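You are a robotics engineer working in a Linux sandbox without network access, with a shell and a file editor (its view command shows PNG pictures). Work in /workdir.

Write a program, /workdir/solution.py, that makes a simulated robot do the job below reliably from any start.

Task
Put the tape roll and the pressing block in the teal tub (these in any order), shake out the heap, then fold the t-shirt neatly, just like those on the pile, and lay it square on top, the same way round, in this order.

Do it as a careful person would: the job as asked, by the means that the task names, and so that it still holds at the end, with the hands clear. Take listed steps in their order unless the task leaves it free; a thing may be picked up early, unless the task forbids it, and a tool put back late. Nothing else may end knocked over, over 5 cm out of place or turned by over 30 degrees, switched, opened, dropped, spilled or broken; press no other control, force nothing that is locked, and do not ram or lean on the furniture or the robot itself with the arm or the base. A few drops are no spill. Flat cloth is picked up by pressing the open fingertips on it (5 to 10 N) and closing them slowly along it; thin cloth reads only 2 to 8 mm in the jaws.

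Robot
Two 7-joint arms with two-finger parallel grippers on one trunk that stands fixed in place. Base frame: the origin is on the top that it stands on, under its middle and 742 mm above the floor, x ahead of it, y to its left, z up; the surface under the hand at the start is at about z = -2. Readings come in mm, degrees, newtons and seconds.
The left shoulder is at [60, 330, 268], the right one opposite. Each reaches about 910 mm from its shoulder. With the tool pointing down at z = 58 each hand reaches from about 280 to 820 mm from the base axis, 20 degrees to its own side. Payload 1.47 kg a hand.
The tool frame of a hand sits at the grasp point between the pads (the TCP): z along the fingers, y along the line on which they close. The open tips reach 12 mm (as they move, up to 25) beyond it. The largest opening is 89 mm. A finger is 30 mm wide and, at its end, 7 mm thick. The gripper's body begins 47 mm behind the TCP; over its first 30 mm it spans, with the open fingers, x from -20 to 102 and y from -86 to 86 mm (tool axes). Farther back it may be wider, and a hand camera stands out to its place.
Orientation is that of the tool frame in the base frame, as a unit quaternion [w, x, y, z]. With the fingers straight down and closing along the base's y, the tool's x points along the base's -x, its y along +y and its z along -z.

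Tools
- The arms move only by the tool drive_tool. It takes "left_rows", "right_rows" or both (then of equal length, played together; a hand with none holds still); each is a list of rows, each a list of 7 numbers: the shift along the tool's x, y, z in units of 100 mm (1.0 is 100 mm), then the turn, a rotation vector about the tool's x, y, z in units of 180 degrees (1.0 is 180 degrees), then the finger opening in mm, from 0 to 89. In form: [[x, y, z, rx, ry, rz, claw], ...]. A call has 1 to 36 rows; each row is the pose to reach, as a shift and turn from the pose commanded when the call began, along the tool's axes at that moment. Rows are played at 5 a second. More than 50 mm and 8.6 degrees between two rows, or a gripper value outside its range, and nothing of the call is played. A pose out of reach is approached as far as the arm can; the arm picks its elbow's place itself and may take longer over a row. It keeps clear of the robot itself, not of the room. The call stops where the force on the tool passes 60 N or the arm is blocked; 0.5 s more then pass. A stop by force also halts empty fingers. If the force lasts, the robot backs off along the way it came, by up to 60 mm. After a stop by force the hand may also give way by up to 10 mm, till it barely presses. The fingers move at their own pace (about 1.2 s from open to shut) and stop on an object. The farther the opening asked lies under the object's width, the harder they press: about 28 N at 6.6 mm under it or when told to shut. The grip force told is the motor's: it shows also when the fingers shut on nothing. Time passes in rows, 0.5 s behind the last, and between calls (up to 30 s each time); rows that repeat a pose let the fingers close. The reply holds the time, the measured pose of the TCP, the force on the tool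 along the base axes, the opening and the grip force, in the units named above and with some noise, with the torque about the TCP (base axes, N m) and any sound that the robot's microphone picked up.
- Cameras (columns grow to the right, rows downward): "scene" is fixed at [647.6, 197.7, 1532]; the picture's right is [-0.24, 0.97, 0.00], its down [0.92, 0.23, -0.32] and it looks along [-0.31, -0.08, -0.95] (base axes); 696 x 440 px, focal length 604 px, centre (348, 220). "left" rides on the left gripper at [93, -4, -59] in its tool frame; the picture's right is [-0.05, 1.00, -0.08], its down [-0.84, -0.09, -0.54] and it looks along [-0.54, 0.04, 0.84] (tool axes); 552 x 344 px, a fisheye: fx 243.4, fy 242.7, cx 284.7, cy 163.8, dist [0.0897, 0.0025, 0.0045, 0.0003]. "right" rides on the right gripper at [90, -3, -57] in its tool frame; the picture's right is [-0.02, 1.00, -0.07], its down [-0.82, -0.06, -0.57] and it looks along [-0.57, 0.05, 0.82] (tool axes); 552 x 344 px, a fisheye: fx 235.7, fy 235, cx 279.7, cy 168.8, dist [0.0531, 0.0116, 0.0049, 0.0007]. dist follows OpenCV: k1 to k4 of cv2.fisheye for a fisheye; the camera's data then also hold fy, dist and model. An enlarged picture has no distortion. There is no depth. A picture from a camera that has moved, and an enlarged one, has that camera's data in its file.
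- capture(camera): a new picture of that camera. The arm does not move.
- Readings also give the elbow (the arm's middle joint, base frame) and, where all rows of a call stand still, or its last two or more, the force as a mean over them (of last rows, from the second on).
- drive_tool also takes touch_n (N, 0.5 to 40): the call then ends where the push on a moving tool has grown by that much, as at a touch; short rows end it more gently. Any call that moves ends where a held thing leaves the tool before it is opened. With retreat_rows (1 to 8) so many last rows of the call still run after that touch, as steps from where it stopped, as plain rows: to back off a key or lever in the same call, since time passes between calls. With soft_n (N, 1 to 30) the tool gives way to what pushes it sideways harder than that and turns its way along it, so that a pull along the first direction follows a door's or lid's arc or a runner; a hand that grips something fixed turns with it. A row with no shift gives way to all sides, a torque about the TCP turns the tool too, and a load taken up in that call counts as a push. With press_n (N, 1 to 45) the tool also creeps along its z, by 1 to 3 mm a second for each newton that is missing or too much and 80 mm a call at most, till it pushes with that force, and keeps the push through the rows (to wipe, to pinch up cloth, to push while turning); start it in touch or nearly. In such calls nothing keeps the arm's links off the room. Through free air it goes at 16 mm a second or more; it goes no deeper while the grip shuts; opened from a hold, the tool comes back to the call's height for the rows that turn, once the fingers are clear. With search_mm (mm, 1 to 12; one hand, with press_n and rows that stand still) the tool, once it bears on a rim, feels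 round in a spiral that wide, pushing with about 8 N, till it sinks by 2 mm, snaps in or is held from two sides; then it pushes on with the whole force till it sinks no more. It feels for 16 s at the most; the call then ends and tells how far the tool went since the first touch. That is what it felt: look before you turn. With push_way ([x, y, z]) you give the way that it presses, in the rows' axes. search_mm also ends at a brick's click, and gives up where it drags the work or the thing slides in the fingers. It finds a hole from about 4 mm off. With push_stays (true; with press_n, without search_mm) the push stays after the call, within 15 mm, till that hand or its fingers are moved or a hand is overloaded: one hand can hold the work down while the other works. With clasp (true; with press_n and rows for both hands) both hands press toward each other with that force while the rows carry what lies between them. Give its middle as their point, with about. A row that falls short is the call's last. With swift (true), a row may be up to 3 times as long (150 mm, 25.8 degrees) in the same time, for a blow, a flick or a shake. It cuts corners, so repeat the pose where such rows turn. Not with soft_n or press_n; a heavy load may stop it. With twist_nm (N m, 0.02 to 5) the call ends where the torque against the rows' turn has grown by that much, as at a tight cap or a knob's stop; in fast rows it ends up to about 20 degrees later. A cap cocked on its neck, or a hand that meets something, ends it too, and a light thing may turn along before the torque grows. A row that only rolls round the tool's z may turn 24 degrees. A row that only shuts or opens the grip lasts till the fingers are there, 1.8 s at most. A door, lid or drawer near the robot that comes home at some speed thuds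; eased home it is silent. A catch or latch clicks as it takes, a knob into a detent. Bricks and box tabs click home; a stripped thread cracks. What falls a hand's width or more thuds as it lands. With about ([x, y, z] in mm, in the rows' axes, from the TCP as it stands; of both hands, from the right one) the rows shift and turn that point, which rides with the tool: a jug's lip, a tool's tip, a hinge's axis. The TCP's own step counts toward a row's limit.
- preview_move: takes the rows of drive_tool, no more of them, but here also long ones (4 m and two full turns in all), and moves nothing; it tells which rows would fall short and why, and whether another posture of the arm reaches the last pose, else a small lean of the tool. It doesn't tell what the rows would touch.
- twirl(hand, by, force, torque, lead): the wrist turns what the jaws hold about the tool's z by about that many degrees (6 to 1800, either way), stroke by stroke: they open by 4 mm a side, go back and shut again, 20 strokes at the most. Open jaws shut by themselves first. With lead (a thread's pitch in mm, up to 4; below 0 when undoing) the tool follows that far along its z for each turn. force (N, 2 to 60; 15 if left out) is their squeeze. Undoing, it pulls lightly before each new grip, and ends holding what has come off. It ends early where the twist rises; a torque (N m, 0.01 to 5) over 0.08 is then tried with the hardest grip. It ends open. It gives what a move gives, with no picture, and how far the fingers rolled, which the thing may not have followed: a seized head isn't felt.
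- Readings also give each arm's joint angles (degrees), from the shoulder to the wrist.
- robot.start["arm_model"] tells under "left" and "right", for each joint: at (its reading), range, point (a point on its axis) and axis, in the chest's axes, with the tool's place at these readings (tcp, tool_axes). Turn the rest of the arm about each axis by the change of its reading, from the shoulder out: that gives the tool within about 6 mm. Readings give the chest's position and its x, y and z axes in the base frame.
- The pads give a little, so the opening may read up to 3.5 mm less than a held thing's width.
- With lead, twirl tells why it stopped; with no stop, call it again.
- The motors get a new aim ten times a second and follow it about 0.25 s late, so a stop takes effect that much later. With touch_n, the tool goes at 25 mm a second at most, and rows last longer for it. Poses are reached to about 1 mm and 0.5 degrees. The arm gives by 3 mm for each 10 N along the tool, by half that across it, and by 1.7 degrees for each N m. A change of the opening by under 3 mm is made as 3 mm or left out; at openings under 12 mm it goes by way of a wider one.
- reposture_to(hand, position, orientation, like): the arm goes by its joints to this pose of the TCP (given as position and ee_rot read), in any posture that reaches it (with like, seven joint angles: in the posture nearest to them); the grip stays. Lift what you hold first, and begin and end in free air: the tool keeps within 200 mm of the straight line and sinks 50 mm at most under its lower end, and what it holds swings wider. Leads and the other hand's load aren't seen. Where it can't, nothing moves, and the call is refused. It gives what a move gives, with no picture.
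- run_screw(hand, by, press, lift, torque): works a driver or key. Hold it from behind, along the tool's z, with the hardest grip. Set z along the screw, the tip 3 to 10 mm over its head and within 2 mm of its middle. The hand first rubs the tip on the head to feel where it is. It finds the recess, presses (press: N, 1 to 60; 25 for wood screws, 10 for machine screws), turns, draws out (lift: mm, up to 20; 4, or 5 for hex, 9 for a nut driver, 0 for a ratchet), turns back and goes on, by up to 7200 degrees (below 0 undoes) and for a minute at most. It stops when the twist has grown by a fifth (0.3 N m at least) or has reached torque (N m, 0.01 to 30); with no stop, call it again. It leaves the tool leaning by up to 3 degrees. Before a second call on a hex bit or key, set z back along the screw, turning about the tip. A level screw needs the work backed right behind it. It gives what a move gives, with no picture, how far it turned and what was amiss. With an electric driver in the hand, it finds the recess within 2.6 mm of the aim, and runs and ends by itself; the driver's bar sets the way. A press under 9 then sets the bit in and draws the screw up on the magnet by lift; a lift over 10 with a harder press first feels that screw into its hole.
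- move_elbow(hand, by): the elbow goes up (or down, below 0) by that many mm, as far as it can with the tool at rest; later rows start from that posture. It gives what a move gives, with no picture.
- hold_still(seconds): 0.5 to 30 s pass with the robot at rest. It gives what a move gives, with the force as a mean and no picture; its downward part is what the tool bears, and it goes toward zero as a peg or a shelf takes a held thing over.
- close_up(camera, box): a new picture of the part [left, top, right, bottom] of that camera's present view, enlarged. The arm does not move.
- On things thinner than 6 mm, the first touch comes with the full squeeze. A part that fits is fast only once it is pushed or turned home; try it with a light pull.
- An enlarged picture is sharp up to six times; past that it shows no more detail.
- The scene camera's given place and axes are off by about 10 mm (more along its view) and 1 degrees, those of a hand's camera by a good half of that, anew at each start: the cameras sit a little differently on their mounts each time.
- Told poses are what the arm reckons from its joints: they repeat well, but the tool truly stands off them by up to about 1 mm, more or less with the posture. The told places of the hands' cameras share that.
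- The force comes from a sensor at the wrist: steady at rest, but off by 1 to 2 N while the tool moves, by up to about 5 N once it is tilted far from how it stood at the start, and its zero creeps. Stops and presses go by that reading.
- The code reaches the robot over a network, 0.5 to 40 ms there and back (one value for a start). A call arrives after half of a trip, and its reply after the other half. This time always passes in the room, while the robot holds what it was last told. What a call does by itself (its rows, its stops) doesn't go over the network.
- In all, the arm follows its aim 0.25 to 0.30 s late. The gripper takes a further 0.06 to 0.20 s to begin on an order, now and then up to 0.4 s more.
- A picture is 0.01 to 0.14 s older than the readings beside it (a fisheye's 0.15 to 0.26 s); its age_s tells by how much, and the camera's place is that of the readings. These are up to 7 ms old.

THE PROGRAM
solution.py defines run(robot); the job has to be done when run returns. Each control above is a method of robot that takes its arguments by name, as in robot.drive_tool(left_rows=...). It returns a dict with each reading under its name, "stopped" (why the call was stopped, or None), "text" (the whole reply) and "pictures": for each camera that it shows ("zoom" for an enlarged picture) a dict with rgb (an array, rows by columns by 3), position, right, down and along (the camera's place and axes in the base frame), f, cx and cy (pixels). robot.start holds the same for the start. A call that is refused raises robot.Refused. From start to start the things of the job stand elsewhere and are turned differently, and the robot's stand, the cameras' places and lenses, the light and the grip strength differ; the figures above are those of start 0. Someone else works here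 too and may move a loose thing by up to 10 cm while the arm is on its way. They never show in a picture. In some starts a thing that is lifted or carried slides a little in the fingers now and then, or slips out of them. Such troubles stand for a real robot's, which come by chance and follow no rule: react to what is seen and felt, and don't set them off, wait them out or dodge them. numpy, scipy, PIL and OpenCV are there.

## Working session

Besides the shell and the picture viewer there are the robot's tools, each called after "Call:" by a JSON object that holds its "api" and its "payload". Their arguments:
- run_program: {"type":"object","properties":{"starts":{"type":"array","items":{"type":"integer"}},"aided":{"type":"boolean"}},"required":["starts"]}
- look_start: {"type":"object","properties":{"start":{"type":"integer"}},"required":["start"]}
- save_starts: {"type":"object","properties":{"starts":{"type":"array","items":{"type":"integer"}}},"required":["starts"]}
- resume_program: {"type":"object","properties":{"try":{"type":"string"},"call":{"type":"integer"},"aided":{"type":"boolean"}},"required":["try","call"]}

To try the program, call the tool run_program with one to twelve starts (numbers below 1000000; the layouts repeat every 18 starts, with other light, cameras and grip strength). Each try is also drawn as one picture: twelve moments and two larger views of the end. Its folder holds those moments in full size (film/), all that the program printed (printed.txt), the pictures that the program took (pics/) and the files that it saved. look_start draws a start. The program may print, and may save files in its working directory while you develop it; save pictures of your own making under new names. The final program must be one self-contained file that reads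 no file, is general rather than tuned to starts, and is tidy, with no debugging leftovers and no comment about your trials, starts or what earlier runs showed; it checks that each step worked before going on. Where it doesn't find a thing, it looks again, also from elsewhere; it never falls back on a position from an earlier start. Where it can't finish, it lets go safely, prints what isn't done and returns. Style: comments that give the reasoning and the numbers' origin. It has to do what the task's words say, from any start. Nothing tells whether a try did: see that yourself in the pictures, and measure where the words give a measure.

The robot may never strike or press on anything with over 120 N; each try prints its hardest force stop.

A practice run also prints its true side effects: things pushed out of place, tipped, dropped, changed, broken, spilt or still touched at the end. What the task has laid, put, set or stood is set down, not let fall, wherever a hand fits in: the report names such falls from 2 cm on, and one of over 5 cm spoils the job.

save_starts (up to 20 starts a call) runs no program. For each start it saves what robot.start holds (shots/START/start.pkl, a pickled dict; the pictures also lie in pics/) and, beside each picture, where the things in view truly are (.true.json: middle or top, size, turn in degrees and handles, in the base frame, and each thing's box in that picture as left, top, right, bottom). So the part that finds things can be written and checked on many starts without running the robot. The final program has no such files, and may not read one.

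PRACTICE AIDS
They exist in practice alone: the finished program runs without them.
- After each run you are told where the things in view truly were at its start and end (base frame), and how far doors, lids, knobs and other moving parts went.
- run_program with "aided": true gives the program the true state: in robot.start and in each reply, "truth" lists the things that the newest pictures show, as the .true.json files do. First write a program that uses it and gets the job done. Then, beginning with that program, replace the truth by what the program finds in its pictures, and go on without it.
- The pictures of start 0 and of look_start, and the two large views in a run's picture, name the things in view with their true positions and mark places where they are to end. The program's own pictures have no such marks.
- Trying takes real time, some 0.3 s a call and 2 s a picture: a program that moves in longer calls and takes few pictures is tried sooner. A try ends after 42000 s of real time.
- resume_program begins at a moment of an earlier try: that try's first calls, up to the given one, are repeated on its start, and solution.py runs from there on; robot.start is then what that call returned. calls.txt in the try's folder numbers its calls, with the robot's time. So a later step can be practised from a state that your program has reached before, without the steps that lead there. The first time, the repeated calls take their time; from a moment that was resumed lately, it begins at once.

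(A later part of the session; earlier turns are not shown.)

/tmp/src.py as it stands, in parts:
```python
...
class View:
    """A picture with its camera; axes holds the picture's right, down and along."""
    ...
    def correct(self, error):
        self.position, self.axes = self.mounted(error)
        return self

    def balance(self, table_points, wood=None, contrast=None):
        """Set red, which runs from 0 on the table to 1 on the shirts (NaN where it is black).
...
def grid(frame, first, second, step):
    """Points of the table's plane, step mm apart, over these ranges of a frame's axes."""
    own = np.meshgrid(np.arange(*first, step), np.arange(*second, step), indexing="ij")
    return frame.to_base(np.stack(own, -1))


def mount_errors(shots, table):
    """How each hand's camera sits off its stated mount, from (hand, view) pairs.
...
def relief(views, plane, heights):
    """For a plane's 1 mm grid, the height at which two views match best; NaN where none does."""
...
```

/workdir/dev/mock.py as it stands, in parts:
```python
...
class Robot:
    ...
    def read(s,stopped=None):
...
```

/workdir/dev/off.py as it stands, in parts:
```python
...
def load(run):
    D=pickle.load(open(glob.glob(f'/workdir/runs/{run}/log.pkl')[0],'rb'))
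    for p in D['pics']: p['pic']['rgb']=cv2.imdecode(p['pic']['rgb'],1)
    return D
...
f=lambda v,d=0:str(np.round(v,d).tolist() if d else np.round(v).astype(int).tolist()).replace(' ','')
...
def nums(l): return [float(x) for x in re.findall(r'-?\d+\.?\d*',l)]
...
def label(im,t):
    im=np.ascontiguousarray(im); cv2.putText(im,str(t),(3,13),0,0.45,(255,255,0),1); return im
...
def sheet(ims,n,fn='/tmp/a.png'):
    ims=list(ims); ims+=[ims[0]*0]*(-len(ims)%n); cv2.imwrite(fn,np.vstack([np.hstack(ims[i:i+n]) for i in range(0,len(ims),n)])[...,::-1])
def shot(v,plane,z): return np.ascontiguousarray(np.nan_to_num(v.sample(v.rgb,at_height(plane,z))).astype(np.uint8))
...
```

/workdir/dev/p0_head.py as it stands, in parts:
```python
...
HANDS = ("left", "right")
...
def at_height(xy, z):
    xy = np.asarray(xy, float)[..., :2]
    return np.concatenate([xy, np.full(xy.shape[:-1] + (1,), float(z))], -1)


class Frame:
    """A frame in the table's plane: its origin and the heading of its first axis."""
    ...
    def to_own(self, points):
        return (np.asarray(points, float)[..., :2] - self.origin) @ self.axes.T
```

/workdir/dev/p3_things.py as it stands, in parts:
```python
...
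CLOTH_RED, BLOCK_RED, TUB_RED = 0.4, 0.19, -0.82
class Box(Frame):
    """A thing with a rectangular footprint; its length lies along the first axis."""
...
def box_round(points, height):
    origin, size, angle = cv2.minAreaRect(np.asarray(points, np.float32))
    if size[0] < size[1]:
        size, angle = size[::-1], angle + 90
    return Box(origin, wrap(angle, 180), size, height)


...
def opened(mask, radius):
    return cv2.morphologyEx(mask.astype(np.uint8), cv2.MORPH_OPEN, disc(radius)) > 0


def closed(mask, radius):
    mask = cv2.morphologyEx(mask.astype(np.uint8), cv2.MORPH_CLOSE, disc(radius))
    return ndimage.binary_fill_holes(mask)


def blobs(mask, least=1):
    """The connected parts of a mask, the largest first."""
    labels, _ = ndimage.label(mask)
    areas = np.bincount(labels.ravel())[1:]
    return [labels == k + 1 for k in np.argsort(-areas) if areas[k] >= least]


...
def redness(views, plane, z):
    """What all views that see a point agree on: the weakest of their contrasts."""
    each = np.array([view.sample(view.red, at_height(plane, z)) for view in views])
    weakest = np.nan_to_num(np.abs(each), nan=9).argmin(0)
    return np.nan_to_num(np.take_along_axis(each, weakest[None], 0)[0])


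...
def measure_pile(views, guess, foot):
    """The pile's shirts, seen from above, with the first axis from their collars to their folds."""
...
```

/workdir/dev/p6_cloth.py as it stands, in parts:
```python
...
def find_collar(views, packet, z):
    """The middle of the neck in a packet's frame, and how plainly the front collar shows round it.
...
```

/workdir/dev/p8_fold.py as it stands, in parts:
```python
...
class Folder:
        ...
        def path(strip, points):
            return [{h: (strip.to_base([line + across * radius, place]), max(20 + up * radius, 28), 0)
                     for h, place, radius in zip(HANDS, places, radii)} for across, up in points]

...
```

Call:
{"api": "run_program", "payload": {"starts": [120,121,122,123,124,125,126,127,128,129,130,131]}}

```text
start 120: the program ran to its end; ended at 742 s after 341 calls; force stops 0; side effects: none; picture: runs/024_start120/film.png
truly, at the start (base frame, mm): tape roll middle [551.0, -131.0, 7.0], turned -83.0 degrees; teal tub top [436.0, -331.0, 1.0], turned 99.0 degrees; pressing block middle [495.0, 33.0, 15.0], turned -58.0 degrees; orange t-shirt middle [333.0, -33.0, 30.0], its own corners (two of the hem, then the upper outer ends) [[313.0, 25.0, -2.0], [338.0, -15.0, -2.0], [336.0, -130.0, -2.0], [264.0, 34.0, -2.0]], the middle of its top edge [335.0, -82.0, 26.0], 18% lying open; folded orange t-shirt middle [345.0, 318.0, 34.0]; folded orange t-shirt middle [342.0, 310.0, 14.0]; shirt board middle [342.0, 311.0, 1.0], turned 114.0 degrees; shirt basket middle [126.0, 581.0, 26.0], turned 4.0 degrees
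truly, at the end (base frame, mm): tape roll middle [432.0, -304.0, 11.0], turned -84.0 degrees; teal tub top [436.0, -334.0, 1.0], turned 99.0 degrees; pressing block middle [442.0, -360.0, 18.0], turned 9.0 degrees; orange t-shirt middle [355.0, 319.0, 58.0], its own corners (two of the hem, then the upper outer ends) [[275.0, 248.0, 59.0], [251.0, 304.0, 56.0], [318.0, 365.0, 53.0], [396.0, 264.0, 53.0]], the middle of its top edge [259.0, 272.0, 53.0], 26% lying open; folded orange t-shirt middle [345.0, 318.0, 34.0]
Done.

start 121: the program ran to its end; ended at 493 s after 229 calls; force stops 0; side effects: none; picture: runs/024_start121/film.png
truly, at the start (base frame, mm): tape roll middle [529.0, -162.0, 7.0], turned -61.0 degrees; teal tub top [477.0, -357.0, 2.0], turned 95.0 degrees; pressing block middle [517.0, -60.0, 14.0], turned 66.0 degrees; orange t-shirt middle [345.0, -19.0, 27.0], its own corners (two of the hem, then the upper outer ends) [[339.0, -63.0, -1.0], [311.0, -16.0, -1.0], [329.0, 98.0, -1.0], [417.0, -95.0, -1.0]], the middle of its top edge [350.0, 25.0, 31.0], 21% lying open; folded orange t-shirt middle [371.0, 348.0, 35.0]; folded orange t-shirt middle [367.0, 341.0, 15.0]; shirt board middle [367.0, 341.0, 1.0], turned 105.0 degrees
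truly, at the end (base frame, mm): tape roll middle [475.0, -332.0, 11.0], turned -61.0 degrees; teal tub top [477.0, -361.0, 2.0], turned 95.0 degrees; pressing block middle [478.0, -392.0, 19.0], turned 5.0 degrees; orange t-shirt middle [383.0, 348.0, 58.0], its own corners (two of the hem, then the upper outer ends) [[293.0, 287.0, 57.0], [279.0, 359.0, 55.0], [360.0, 380.0, 51.0], [405.0, 285.0, 54.0]], the middle of its top edge [280.0, 323.0, 55.0], 27% lying open; folded orange t-shirt middle [371.0, 348.0, 34.0]
Done.

start 122: the program ran to its end; ended at 729 s after 343 calls; force stops 0; side effects: none; picture: runs/024_start122/film.png
truly, at the start (base frame, mm): tape roll middle [422.0, -203.0, 5.0], turned -93.0 degrees; teal tub top [343.0, -346.0, 0.0], turned 91.0 degrees; pressing block middle [417.0, -55.0, 13.0], turned -103.0 degrees; orange t-shirt middle [251.0, -26.0, 26.0], its own corners (two of the hem, then the upper outer ends) [[175.0, -54.0, -3.0], [257.0, -62.0, -3.0], [223.0, -103.0, 49.0], [188.0, 38.0, -3.0]], the middle of its top edge [355.0, -58.0, -1.0], 20% lying open; folded orange t-shirt middle [312.0, 277.0, 34.0]; folded orange t-shirt middle [309.0, 269.0, 14.0]; shirt board middle [309.0, 270.0, 0.0], turned 105.0 degrees
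truly, at the end (base frame, mm): tape roll middle [343.0, -322.0, 9.0], turned -93.0 degrees; teal tub top [343.0, -349.0, 0.0], turned 91.0 degrees; pressing block middle [343.0, -379.0, 17.0], turned -180.0 degrees; orange t-shirt middle [324.0, 275.0, 57.0], its own corners (two of the hem, then the upper outer ends) [[234.0, 216.0, 57.0], [213.0, 274.0, 60.0], [307.0, 328.0, 52.0], [340.0, 229.0, 52.0]], the middle of its top edge [222.0, 252.0, 52.0], 26% lying open; folded orange t-shirt middle [312.0, 277.0, 33.0]; folded orange t-shirt middle [309.0, 269.0, 14.0]; shirt board middle [309.0, 270.0, 0.0], turned 105.0 degrees
Done.

start 123: the program ran to its end; ended at 600 s after 272 calls; force stops 0; side effects: none; picture: runs/024_start123/film.png
truly, at the start (base frame, mm): tape roll middle [504.0, -139.0, 3.0], turned -50.0 degrees; teal tub top [502.0, -270.0, -3.0], turned 101.0 degrees; pressing block middle [483.0, 65.0, 12.0], turned 32.0 degrees; orange t-shirt middle [311.0, 4.0, 25.0], its own corners (two of the hem, then the upper outer ends) [[389.0, 18.0, -6.0], [318.0, 1.0, -6.0], [250.0, 96.0, -6.0], [374.0, -66.0, -6.0]], the middle of its top edge [225.0, 17.0, -2.0], 20% lying open; folded orange t-shirt middle [296.0, 371.0, 30.0]; folded orange t-shirt middle [292.0, 364.0, 10.0]; shirt board middle [292.0, 364.0, -3.0], turned 104.0 degrees
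truly, at the end (base frame, mm): tape roll middle [497.0, -242.0, 7.0], turned -50.0 degrees; teal tub top [502.0, -273.0, -3.0], turned 101.0 degrees; pressing block middle [516.0, -294.0, 16.0], turned 11.0 degrees; orange t-shirt middle [302.0, 369.0, 54.0], its own corners (two of the hem, then the upper outer ends) [[212.0, 309.0, 66.0], [183.0, 374.0, 57.0], [289.0, 353.0, 64.0], [330.0, 305.0, 50.0]], the middle of its top edge [209.0, 337.0, 56.0], 26% lying open
Done.

start 124: the program ran to its end; ended at 544 s after 266 calls; force stops 0; side effects: none; picture: runs/024_start124/film.png
truly, at the start (base frame, mm): tape roll middle [452.0, -203.0, 5.0], turned -44.0 degrees; teal tub top [430.0, -329.0, -1.0], turned 77.0 degrees; pressing block middle [434.0, -58.0, 12.0], turned 36.0 degrees; orange t-shirt middle [272.0, -13.0, 30.0], its own corners (two of the hem, then the upper outer ends) [[267.0, -56.0, -3.0], [244.0, -8.0, -3.0], [255.0, 102.0, -4.0], [331.0, -49.0, -4.0]], the middle of its top edge [270.0, 17.0, 51.0], 19% lying open; folded orange t-shirt middle [274.0, 332.0, 33.0]; folded orange t-shirt middle [269.0, 326.0, 13.0]; shirt board middle [269.0, 326.0, -1.0], turned 91.0 degrees
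truly, at the end (base frame, mm): tape roll middle [437.0, -304.0, 9.0], turned -48.0 degrees; teal tub top [430.0, -331.0, -1.0], turned 77.0 degrees; pressing block middle [423.0, -357.0, 17.0], turned -13.0 degrees; orange t-shirt middle [281.0, 332.0, 55.0], its own corners (two of the hem, then the upper outer ends) [[170.0, 287.0, 57.0], [180.0, 372.0, 55.0], [266.0, 290.0, 62.0], [243.0, 299.0, 60.0]], the middle of its top edge [184.0, 308.0, 58.0], 28% lying open; folded orange t-shirt middle [274.0, 332.0, 32.0]
Done.

start 125: the program ran to its end; ended at 1540 s after 662 calls; force stops 0; side effects: none; picture: runs/024_start125/film.png
truly, at the start (base frame, mm): tape roll middle [511.0, -260.0, 5.0], turned -114.0 degrees; teal tub top [458.0, -410.0, -2.0], turned 85.0 degrees; pressing block middle [504.0, -67.0, 13.0], turned 41.0 degrees; orange t-shirt middle [348.0, -100.0, 22.0], its own corners (two of the hem, then the upper outer ends) [[262.0, -56.0, -4.0], [353.0, -73.0, -5.0], [373.0, -111.0, -5.0], [333.0, -19.0, -5.0]], the middle of its top edge [421.0, -38.0, 1.0], 21% lying open; folded orange t-shirt middle [420.0, 292.0, 32.0]; folded orange t-shirt middle [414.0, 286.0, 12.0]; shirt board middle [415.0, 286.0, -2.0], turned 90.0 degrees; teal tub middle [458.0, -410.0, 14.0], turned 85.0 degrees; shirt basket middle [176.0, 546.0, 20.0], turned 0.0 degrees
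truly, at the end (base frame, mm): tape roll middle [461.0, -384.0, 9.0], turned -113.0 degrees; teal tub top [458.0, -412.0, -2.0], turned 85.0 degrees; pressing block middle [457.0, -445.0, 17.0], turned -5.0 degrees; orange t-shirt middle [429.0, 282.0, 53.0], its own corners (two of the hem, then the upper outer ends) [[326.0, 256.0, 50.0], [321.0, 304.0, 52.0], [420.0, 267.0, 41.0], [475.0, 190.0, 64.0]], the middle of its top edge [323.0, 279.0, 49.0], 25% lying open; folded orange t-shirt middle [419.0, 292.0, 30.0]; folded orange t-shirt middle [414.0, 286.0, 11.0]
Folding the shirt again: it reaches over the pile's edge
Folding the shirt again: its size differs from the pile's; the collar does not lie flat
Done.

start 126: the program ran to its end; ended at 581 s after 257 calls; force stops 0; side effects: none; picture: runs/024_start126/film.png
truly, at the start (base frame, mm): tape roll middle [441.0, -259.0, 7.0], turned -97.0 degrees; teal tub top [356.0, -401.0, 2.0], turned 103.0 degrees; pressing block middle [417.0, -55.0, 16.0], turned -136.0 degrees; orange t-shirt middle [263.0, -34.0, 33.0], its own corners (two of the hem, then the upper outer ends) [[272.0, 9.0, -1.0], [290.0, -42.0, 0.0], [268.0, -150.0, -1.0], [207.0, 7.0, -1.0]], the middle of its top edge [261.0, -64.0, 54.0], 18% lying open; folded orange t-shirt middle [376.0, 289.0, 36.0]; folded orange t-shirt middle [371.0, 282.0, 16.0]; shirt board middle [372.0, 283.0, 2.0], turned 97.0 degrees
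truly, at the end (base frame, mm): tape roll middle [353.0, -374.0, 11.0], turned -96.0 degrees; teal tub top [356.0, -401.0, 2.0], turned 103.0 degrees; pressing block middle [362.0, -429.0, 20.0], turned -167.0 degrees; orange t-shirt middle [387.0, 286.0, 60.0], its own corners (two of the hem, then the upper outer ends) [[277.0, 222.0, 60.0], [290.0, 304.0, 58.0], [387.0, 242.0, 71.0], [366.0, 265.0, 51.0]], the middle of its top edge [291.0, 265.0, 72.0], 26% lying open; folded orange t-shirt middle [376.0, 289.0, 35.0]; folded orange t-shirt middle [371.0, 282.0, 16.0]; shirt board middle [372.0, 283.0, 2.0], turned 97.0 degrees
Done.

start 127: the program ran to its end; ended at 510 s after 230 calls; force stops 0; side effects: none; picture: runs/024_start127/film.png
truly, at the start (base frame, mm): tape roll middle [466.0, -181.0, 7.0], turned -82.0 degrees; teal tub top [482.0, -367.0, 1.0], turned 88.0 degrees; pressing block middle [517.0, -49.0, 15.0], turned 85.0 degrees; orange t-shirt middle [355.0, -36.0, 26.0], its own corners (two of the hem, then the upper outer ends) [[363.0, -132.0, -1.0], [315.0, -80.0, -1.0], [331.0, 36.0, -1.0], [398.0, -107.0, -1.0]], the middle of its top edge [357.0, 26.0, 7.0], 21% lying open; folded orange t-shirt middle [395.0, 291.0, 35.0]; folded orange t-shirt middle [400.0, 284.0, 15.0]; shirt board middle [400.0, 284.0, 1.0], turned 168.0 degrees
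truly, at the end (base frame, mm): tape roll middle [485.0, -340.0, 11.0], turned -81.0 degrees; teal tub top [482.0, -370.0, 1.0], turned 88.0 degrees; pressing block middle [481.0, -402.0, 19.0], turned -2.0 degrees; orange t-shirt middle [407.0, 301.0, 57.0], its own corners (two of the hem, then the upper outer ends) [[398.0, 199.0, 63.0], [354.0, 204.0, 56.0], [450.0, 291.0, 60.0], [444.0, 282.0, 54.0]], the middle of its top edge [380.0, 204.0, 53.0], 25% lying open; folded orange t-shirt middle [395.0, 290.0, 34.0]; folded orange t-shirt middle [400.0, 284.0, 15.0]; shirt board middle [400.0, 284.0, 1.0], turned 168.0 degrees
Done.

start 128: the program ran to its end; ended at 528 s after 244 calls; force stops 0; side effects: none; picture: runs/024_start128/film.png
truly, at the start (base frame, mm): tape roll middle [380.0, -198.0, 6.0], turned -97.0 degrees; teal tub top [392.0, -315.0, 0.0], turned 90.0 degrees; pressing block middle [413.0, 49.0, 14.0], turned 56.0 degrees; orange t-shirt middle [220.0, -13.0, 25.0], its own corners (two of the hem, then the upper outer ends) [[254.0, -2.0, -3.0], [238.0, 9.0, -3.0], [157.0, -71.0, -4.0], [291.0, -8.0, -4.0]], the middle of its top edge [204.0, -79.0, 0.0], 21% lying open; folded orange t-shirt middle [314.0, 351.0, 33.0]; folded orange t-shirt middle [310.0, 344.0, 13.0]; shirt board middle [310.0, 344.0, -1.0], turned 97.0 degrees
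truly, at the end (base frame, mm): tape roll middle [393.0, -288.0, 10.0], turned -97.0 degrees; teal tub top [392.0, -317.0, 0.0], turned 90.0 degrees; pressing block middle [392.0, -348.0, 18.0], turned 0.0 degrees; orange t-shirt middle [327.0, 346.0, 55.0], its own corners (two of the hem, then the upper outer ends) [[238.0, 298.0, 56.0], [220.0, 374.0, 59.0], [311.0, 418.0, 52.0], [322.0, 290.0, 50.0]], the middle of its top edge [221.0, 320.0, 45.0], 28% lying open; folded orange t-shirt middle [314.0, 351.0, 32.0]
Done.

start 129: the program ran to its end; ended at 492 s after 236 calls; force stops 0; side effects: none; picture: runs/024_start129/film.png
truly, at the start (base frame, mm): tape roll middle [518.0, -247.0, 1.0], turned -103.0 degrees; teal tub top [430.0, -391.0, -4.0], turned 94.0 degrees; pressing block middle [512.0, -47.0, 11.0], turned -175.0 degrees; orange t-shirt middle [332.0, -97.0, 26.0], its own corners (two of the hem, then the upper outer ends) [[322.0, -140.0, -7.0], [305.0, -89.0, -7.0], [329.0, 19.0, -7.0], [387.0, -140.0, -7.0]], the middle of its top edge [334.0, -67.0, 48.0], 18% lying open; folded orange t-shirt middle [397.0, 234.0, 30.0]; folded orange t-shirt middle [391.0, 228.0, 10.0]; shirt board middle [392.0, 228.0, -4.0], turned 90.0 degrees; teal tub middle [430.0, -391.0, 12.0], turned 94.0 degrees
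truly, at the end (base frame, mm): tape roll middle [431.0, -369.0, 5.0], turned -102.0 degrees; teal tub top [431.0, -396.0, -4.0], turned 94.0 degrees; pressing block middle [435.0, -424.0, 15.0], turned -176.0 degrees; orange t-shirt middle [411.0, 231.0, 53.0], its own corners (two of the hem, then the upper outer ends) [[319.0, 198.0, 62.0], [305.0, 267.0, 49.0], [406.0, 274.0, 48.0], [422.0, 149.0, 50.0]], the middle of its top edge [303.0, 228.0, 47.0], 27% lying open; folded orange t-shirt middle [397.0, 235.0, 29.0]; folded orange t-shirt middle [391.0, 228.0, 10.0]; shirt board middle [392.0, 228.0, -4.0], turned 90.0 degrees
Done.

start 130: the program ran to its end; ended at 572 s after 256 calls; force stops 0; side effects: none; picture: runs/024_start130/film.png
truly, at the start (base frame, mm): tape roll middle [475.0, -214.0, 6.0], turned -74.0 degrees; teal tub top [393.0, -401.0, 0.0], turned 98.0 degrees; pressing block middle [485.0, -22.0, 14.0], turned 128.0 degrees; orange t-shirt middle [301.0, -42.0, 31.0], its own corners (two of the hem, then the upper outer ends) [[292.0, -85.0, -3.0], [275.0, -34.0, -2.0], [298.0, 74.0, -3.0], [357.0, -84.0, -3.0]], the middle of its top edge [303.0, -12.0, 52.0], 18% lying open; folded orange t-shirt middle [342.0, 267.0, 33.0]; folded orange t-shirt middle [340.0, 259.0, 13.0]; shirt board middle [340.0, 259.0, 0.0], turned 115.0 degrees
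truly, at the end (base frame, mm): tape roll middle [392.0, -375.0, 10.0], turned -74.0 degrees; teal tub top [394.0, -404.0, 0.0], turned 98.0 degrees; pressing block middle [401.0, -434.0, 18.0], turned -172.0 degrees; orange t-shirt middle [350.0, 262.0, 56.0], its own corners (two of the hem, then the upper outer ends) [[271.0, 180.0, 61.0], [238.0, 244.0, 52.0], [338.0, 222.0, 66.0], [397.0, 189.0, 58.0]], the middle of its top edge [264.0, 212.0, 57.0], 28% lying open; folded orange t-shirt middle [342.0, 267.0, 32.0]; folded orange t-shirt middle [340.0, 259.0, 13.0]; shirt board middle [340.0, 259.0, 0.0], turned 115.0 degrees
Done.

start 131: the program ran to its end; ended at 492 s after 232 calls; force stops 0; side effects: none; picture: runs/024_start131/film.png
truly, at the start (base frame, mm): tape roll middle [500.0, -218.0, 3.0], turned -94.0 degrees; teal tub top [429.0, -378.0, -2.0], turned 97.0 degrees; pressing block middle [487.0, -75.0, 12.0], turned -138.0 degrees; orange t-shirt middle [310.0, -61.0, 28.0], its own corners (two of the hem, then the upper outer ends) [[300.0, -104.0, -5.0], [284.0, -53.0, -4.0], [309.0, 55.0, -5.0], [365.0, -105.0, -5.0]], the middle of its top edge [313.0, -32.0, 50.0], 18% lying open; folded orange t-shirt middle [394.0, 231.0, 31.0]; folded orange t-shirt middle [387.0, 234.0, 11.0]; shirt board middle [387.0, 234.0, -2.0], turned 16.0 degrees; shirt basket middle [177.0, 547.0, 22.0], turned -6.0 degrees
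truly, at the end (base frame, mm): tape roll middle [427.0, -350.0, 7.0], turned -95.0 degrees; teal tub top [429.0, -379.0, -2.0], turned 97.0 degrees; pressing block middle [433.0, -412.0, 15.0], turned -173.0 degrees; orange t-shirt middle [396.0, 230.0, 55.0], its own corners (two of the hem, then the upper outer ends) [[338.0, 310.0, 64.0], [399.0, 351.0, 56.0], [435.0, 241.0, 50.0], [381.0, 274.0, 58.0]], the middle of its top edge [378.0, 332.0, 63.0], 27% lying open; folded orange t-shirt middle [394.0, 231.0, 31.0]; folded orange t-shirt middle [386.0, 235.0, 11.0]; shirt board middle [387.0, 235.0, -2.0], turned 16.0 degrees
Done.
```

```bash
cd /workdir/dev; tail -42 ../runs/024_start121/calls.txt | cut -c1-90 | grep -n close_up; ls ../runs/024_start121/film; cat > fin.py <<'E'
from off import *
import json
def pv(fn):
    p=json.load(open(fn[:-3]+'json')); p['rgb']=cv2.imread(fn)[...,::-1]; return View(p)
R=[]
for r in sorted(glob.glob(f'/workdir/runs/{sys.argv[1]}_*')):
    F=sorted(glob.glob(r+'/pics/*.png'),key=lambda x:int(os.path.basename(x).split('_')[0])); F=[x for x in F if '/000_' not in x]; Z=[x for x in F if 'zoom' in x]
    table=Frame([620,0],0); m=mount_errors([(h,pv(x)) for h,x in zip(HANDS*4,Z[:8])],table)['left']
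    wood=at_height(grid(table,(-600,-10),(-450,450),8),0); c=pv([x for x in F if 'left' in x][0]).balance(wood).contrast; w=pv(Z[0]).balance(wood).wood
    V=[pv(x).correct(m) for x in Z]; top2=V[-2:]
    pair=[i for i in range(len(V)-3) if abs(V[i+1].position[0]-V[i].position[0]-110)<25 and np.linalg.norm(V[i].position-top2[0].position)<25][-1]; bare=V[pair:pair+2]
    for v in bare+top2: v.balance(wood,w,c)
    lv=-3; g=Box(np.mean([v.position[:2] for v in bare],0),0,(222,192),46); pl=grid(g,(-200,200),(-200,200),1.0)
    p=box_round(pl[blobs(opened(closed(redness(bare,pl,lv+36)>CLOTH_RED,2),12))[0]],46); pile=measure_pile(bare,p,lv)
    pl=grid(pile,(-150,150),(-135,135),1.0); t=relief(top2,pl,lv+46+np.arange(-10,70,2.0))-lv-46
    b0=pile.to_own(pl[blobs(opened(closed(redness(bare,pl,lv+36)>CLOTH_RED,2),2))[0]]); b1=pile.to_own(pl[blobs(opened(closed(redness(top2,pl,lv+58)>CLOTH_RED,2),2))[0]])
    neck,plain=find_collar(top2,pile,lv+66)
    print(r[23:],'pile',f(pile.size),round(pile.angle),'edges out (near,right,far,left)',f(np.r_[b0.min(0)-b1.min(0),b1.max(0)-b0.max(0)]),'neck',f(neck),round(plain,2),'thick',f(np.nanpercentile(t[90:210,80:190],[5,50,95])))
    pl=grid(pile,(-150,150),(-135,135),1.1)[::-1,::-1]; ims=[shot(bare[0],pl,lv+42),shot(top2[0],pl,lv+62)]
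    for im in ims: cv2.rectangle(im,(int((135-92)/1.1),int((150-110)/1.1)),(int((135+92)/1.1),int((150+110)/1.1)),(255,255,255),1)
    R.append(label(np.hstack(ims),r[23:]))
sheet(R,3)
E
python3 fin.py 024
```

```text
1:188 386.1 s close_up
2:189 386.2 s close_up
18:205 430.4 s close_up
19:206 430.4 s close_up
24:211 445.2 s close_up
26:213 446.5 s close_up
36:223 477.1 s close_up
38:225 478.6 s close_up
00_0s.png
01_26s.png
02_53s.png
03_71s.png
04_93s.png
05_125s.png
06_166s.png
07_213s.png
08_273s.png
09_329s.png
10_408s.png
11_493s.png
120 pile [219,184] 25 edges out (near,right,far,left) [4,2,0,-1] neck [-91,-9] 0.6 thick [28,32,34]
121 pile [222,182] 16 edges out (near,right,far,left) [-5,8,3,8] neck [-81,2] 0.5 thick [14,24,32]
122 pile [220,184] 17 edges out (near,right,far,left) [5,5,2,-1] neck [-83,-9] 0.59 thick [18,26,30]
123 pile [216,182] 16 edges out (near,right,far,left) [2,4,-5,1] neck [-79,-10] 0.52 thick [20,26,32]Traceback (most recent call last):
  File "/workdir/dev/fin.py", line 11, in <module>
    pair=[i for i in range(len(V)-3) if abs(V[i+1].position[0]-V[i].position[0]-110)<25 and np.linalg.norm(V[i].position-top2[0].position)<25][-1]; bare=V[pair:pair+2]
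         ~~~~~~~~~~~~~~~~~~~~~~~~~~~~~~~~~~~~~~~~~~~~~~~~~~~~~~~~~~~~~~~~~~~~~~~~~~~~~~~~~~~~~~~~~~~~~~~~~~~~~~~~~~~~~~~~~~~~~~~~~~~~~~~~~~~~~^^^^
IndexError: list index out of range
```

View /tmp/a.png

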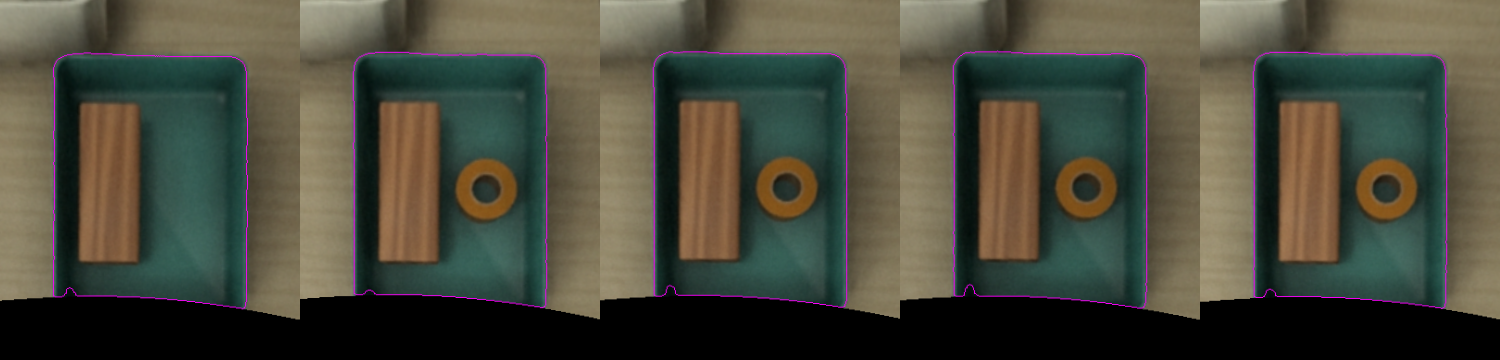

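```bash
cd /workdir/dev; sed -i 's/if abs(V\[i+1\].position\[0\]-V\[i\].position\[0\]-110)<25 and/if np.linalg.norm(V[i+1].position-top2[1].position)<25 and/' fin.py; python3 fin.py 024 | tail -8; for r in ../runs/024_*; do stat -c '%y' $r/solution.py $r/film.png $r/calls.txt | cut -c12-16 | tr '\n' ' '; echo ${r##*_}; done
```

```text
124 pile [218,182] 3 edges out (near,right,far,left) [-1,12,-2,13] neck [-102,-20] 0.7 thick [22,30,40]
125 pile [216,182] 1 edges out (near,right,far,left) [0,13,-1,-4] neck [-89,-4] 0.45 thick [8,20,38]
126 pile [218,184] 8 edges out (near,right,far,left) [2,4,-1,5] neck [-81,-17] 0.49 thick [24,30,46]
127 pile [222,185] 79 edges out (near,right,far,left) [-3,11,0,-3] neck [-85,-2] 0.52 thick [26,30,38]
128 pile [218,184] 9 edges out (near,right,far,left) [0,7,3,2] neck [-91,-25] 0.43 thick [6,20,28]
129 pile [214,180] 1 edges out (near,right,far,left) [1,3,5,4] neck [-86,-5] 0.62 thick [18,26,32]
130 pile [223,185] 26 edges out (near,right,far,left) [-3,7,-2,5] neck [-102,-17] 0.57 thick [20,26,38]
131 pile [218,182] -73 edges out (near,right,far,left) [6,0,-6,12] neck [-112,11] 0.72 thick [20,28,34]
21:49 00:00 00:00 start120
21:49 00:00 00:00 start121
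21:48 00:00 00:00 start122
21:48 00:00 00:00 start123
21:48 00:00 00:00 start124
21:47 00:00 00:00 start125
21:46 00:00 00:00 start126
21:47 00:00 00:00 start127
21:47 00:00 00:00 start128
21:48 00:00 00:00 start129
21:49 00:00 00:00 start130
21:49 00:00 00:00 start131
```

View /tmp/a.png

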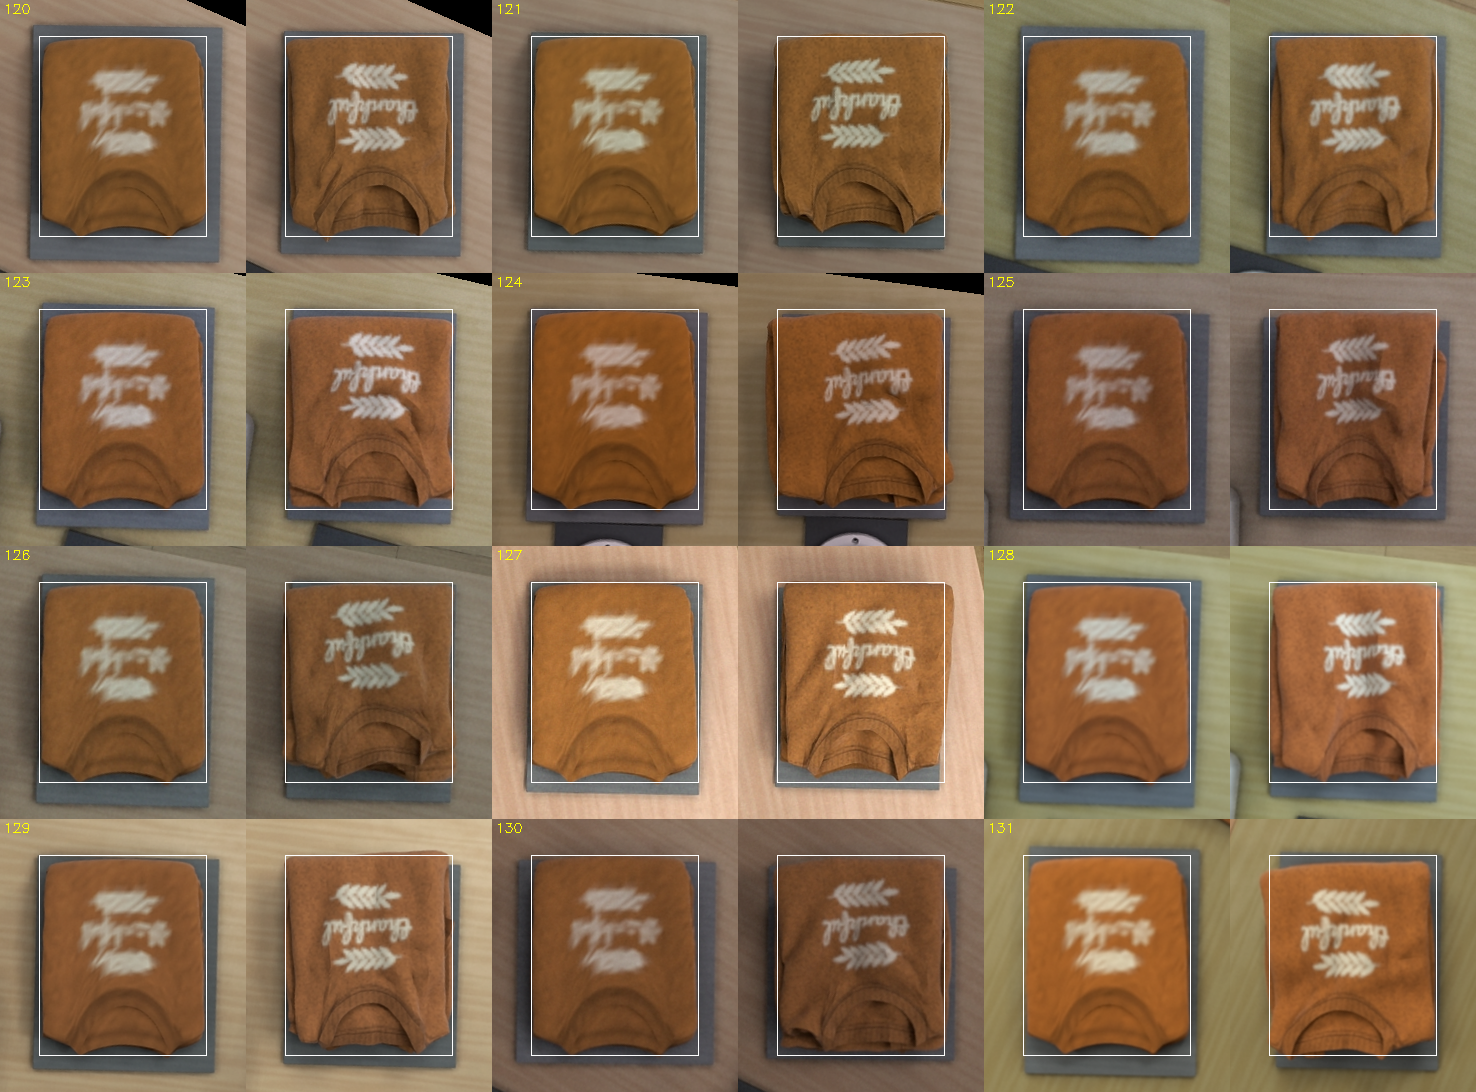

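```bash
cd /workdir/dev; cat > slv.py <<'E'
from off import *
for bt in sys.argv[1:]:
  for r in sorted(glob.glob(f'/workdir/runs/{bt}_*')):
    T=open(r+'/log.txt').read().split('\n'); out=[]; last=''
    for i,l in enumerate(T):
        if 'STAGE strip' in l or 'STAGE packet' in l and last!='p' or ' lower [' in l:
            nx=[x for x in T[i:] if x.startswith('  #')]
            if not nx: continue
            t=nums(nx[0].split(' T ')[1]); c=np.array(t[:15]).reshape(5,3); n=nums(l)
            if 'lower' in l: fr=Frame(n[4:6],ang); k='top'
            else: fr=Frame(n[1:3],n[3]); ang=n[3]; k=l.split()[3][:2]
            last=k[0]; o=fr.to_own(c); out.append(f"{k} {f([*o[2],c[2,2]])}"+(f" first {o[3,1]:.0f} neck {o[4,1]:.0f} h{t[-1]:.0f}" if k!='top' else ''))
            if last=='p': print(r[14:17],r[23:].ljust(3),' | '.join(out)); out=[]
E
python3 slv.py 022 023; python3 - <<'E'
import cv2
im=cv2.imread('/workdir/runs/024_start126/film.png'); print(im.shape); h=im.shape[0]; cv2.imwrite('/tmp/b.png',cv2.resize(im[int(h*0.55):],None,fx=0.8,fy=0.8,interpolation=cv2.INTER_AREA))
E
```

```text
022 100 st [320,-48,11] first -65 neck 13 h43 | st [302,-50,7] first -68 neck 14 h33 | top [97,-54,19] | pa [103,-52,22] first -67 neck 18 h35
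022 103 st [331,-10,11] first 22 neck 3 h38 | top [84,-10,16] | pa [94,-11,18] first -5 neck 7 h44
022 107 st [333,-14,6] first -38 neck -0 h32 | top [80,-15,-1] | pa [96,-14,-1] first -99 neck -1 h32
022 107 st [339,-3,11] first -51 neck 3 h35 | top [77,-10,-2] | pa [87,-8,-1] first -82 neck 8 h36
022 108 st [343,-25,16] first 10 neck -4 h40 | st [328,-23,16] first 11 neck -1 h39 | top [93,-21,5] | pa [100,-23,5] first -70 neck 0 h36
022 108 st [328,-32,19] first 26 neck -4 h42 | st [313,-33,20] first 27 neck -1 h41 | top [80,-35,21] | pa [81,-35,21] first -59 neck 3 h50
022 109 st [335,-44,15] first 10 neck 1 h36 | top [83,-45,20] | pa [88,-46,22] first -47 neck -4 h51
022 109 st [337,-39,12] first -17 neck 7 h39 | top [79,-43,19] | pa [89,-41,21] first -33 neck 3 h43
022 113 st [345,36,11] first -14 neck 5 h47 | top [105,33,3] | pa [109,33,3] first -60 neck 1 h47
022 114 st [325,-13,18] first 20 neck 5 h42 | top [72,4,6] | pa [73,4,6] first -79 neck 4 h49
022 115 st [361,1,16] first 49 neck -1 h33 | top [111,78,7] | pa [108,78,8] first -59 neck -3 h53
022 119 st [358,34,18] first 23 neck -2 h47 | st [345,35,18] first 24 neck 0 h46 | top [83,45,3] | pa [97,42,4] first -75 neck -2 h38
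022 119 st [348,52,17] first 19 neck 3 h41 | st [338,53,17] first 19 neck 5 h40 | top [97,26,2] | pa [101,26,2] first -50 neck -5 h34
022 76  st [335,-49,8] first -9 neck 5 h39 | top [101,-42,21] | pa [104,-36,22] first -93 neck 5 h42
022 82  st [319,-53,10] first -43 neck 9 h39 | st [280,-54,8] first -43 neck 12 h39 | top [104,-63,17] | pa [110,-59,17] first -85 neck 13 h38
022 98  st [327,-8,19] first -9 neck 9 h50 | top [103,-24,5] | pa [104,-19,5] first -51 neck 8 h51
022 98  st [330,-44,14] first -70 neck 3 h42 | top [76,-59,21] | pa [88,-57,24] first -56 neck -2 h40
023 103 st [338,-28,14] first -50 neck -22 h38 | top [72,-24,10] | pa [80,-24,12] first -53 neck -22 h42
023 119 st [348,38,14] first -7 neck -0 h47 | top [83,24,3] | pa [96,26,4] first -83 neck 4 h39
023 75  st [342,37,15] first -42 neck 2 h44 | top [108,43,0] | pa [105,43,1] first -68 neck -2 h50
023 76  st [316,-14,16] first 15 neck -0 h39 | top [106,-29,2] | pa [109,-22,2] first -58 neck 9 h35
023 82  st [337,-35,9] first -61 neck 4 h32 | st [307,-31,9] first -56 neck 5 h32 | top [80,-22,18] | pa [83,-22,20] first -49 neck 8 h43
023 84  st [328,-43,14] first -20 neck 0 h33 | top [83,-43,17] | pa [85,-41,20] first -79 neck 4 h58
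023 92  st [335,-12,8] first 25 neck -4 h42 | st [321,-12,8] first 25 neck -5 h41 | top [92,48,12] | pa [100,51,13] first -43 neck -1 h34
023 98  st [338,24,20] first -3 neck 5 h47 | top [109,38,8] | pa [113,40,8] first -50 neck 7 h52
(1000, 1280, 3)
```

View /tmp/b.png

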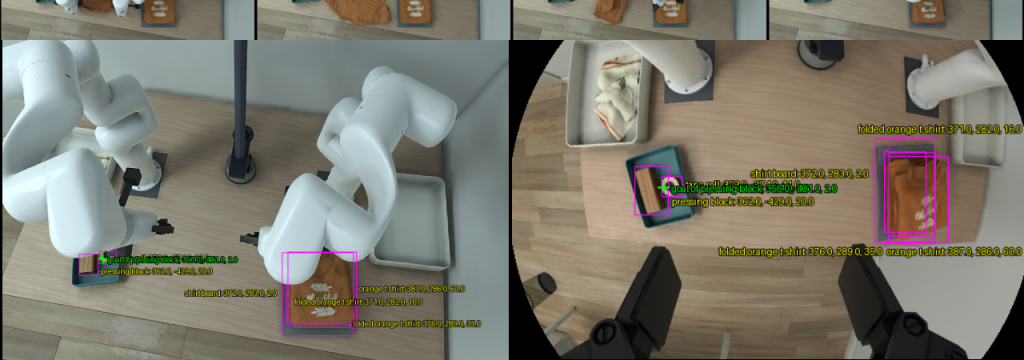

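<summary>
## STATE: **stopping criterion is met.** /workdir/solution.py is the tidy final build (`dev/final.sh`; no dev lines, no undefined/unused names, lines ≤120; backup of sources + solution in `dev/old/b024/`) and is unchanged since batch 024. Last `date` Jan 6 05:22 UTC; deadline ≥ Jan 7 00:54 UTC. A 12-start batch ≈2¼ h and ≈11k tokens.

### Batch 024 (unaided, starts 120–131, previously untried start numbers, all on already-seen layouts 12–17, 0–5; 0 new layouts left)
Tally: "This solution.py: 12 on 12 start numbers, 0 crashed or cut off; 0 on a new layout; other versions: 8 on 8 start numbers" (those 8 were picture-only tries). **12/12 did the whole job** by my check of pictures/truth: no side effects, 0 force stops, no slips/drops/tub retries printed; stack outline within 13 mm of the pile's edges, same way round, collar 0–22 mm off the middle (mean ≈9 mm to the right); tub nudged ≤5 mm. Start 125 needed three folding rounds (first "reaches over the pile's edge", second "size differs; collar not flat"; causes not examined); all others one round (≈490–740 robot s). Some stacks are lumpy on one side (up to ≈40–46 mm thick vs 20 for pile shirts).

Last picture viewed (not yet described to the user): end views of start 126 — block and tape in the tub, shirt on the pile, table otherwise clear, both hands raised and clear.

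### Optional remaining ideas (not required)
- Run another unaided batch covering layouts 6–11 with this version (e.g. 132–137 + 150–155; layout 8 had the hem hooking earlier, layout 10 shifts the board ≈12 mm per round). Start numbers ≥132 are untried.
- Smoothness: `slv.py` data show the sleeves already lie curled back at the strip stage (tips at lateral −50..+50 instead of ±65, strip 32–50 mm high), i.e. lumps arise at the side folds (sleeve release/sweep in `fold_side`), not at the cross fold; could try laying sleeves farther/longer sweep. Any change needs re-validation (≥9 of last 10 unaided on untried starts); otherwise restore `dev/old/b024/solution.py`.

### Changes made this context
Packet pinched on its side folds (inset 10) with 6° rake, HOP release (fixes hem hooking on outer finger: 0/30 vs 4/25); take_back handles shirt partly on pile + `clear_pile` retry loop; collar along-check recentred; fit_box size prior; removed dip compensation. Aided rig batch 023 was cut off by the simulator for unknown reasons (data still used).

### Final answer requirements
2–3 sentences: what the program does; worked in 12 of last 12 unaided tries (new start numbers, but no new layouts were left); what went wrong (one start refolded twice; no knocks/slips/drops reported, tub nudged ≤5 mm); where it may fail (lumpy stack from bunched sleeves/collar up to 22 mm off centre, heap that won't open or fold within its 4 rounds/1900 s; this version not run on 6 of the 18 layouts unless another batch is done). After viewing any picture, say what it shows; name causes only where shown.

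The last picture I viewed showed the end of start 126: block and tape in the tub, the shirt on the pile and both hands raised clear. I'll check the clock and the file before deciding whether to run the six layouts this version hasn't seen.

```bash
cd /workdir; cmp solution.py dev/old/b024/solution.py && echo same; wc solution.py; python3 -m py_compile solution.py && echo ok; ls; grep -n "open(\|np.load\|imwrite\|pickle\|truth" solution.py | head
```

```text
same
  1966  12190 101466 solution.py
ok
__pycache__
dev
pics
runs
shots
solution.py
start0
```

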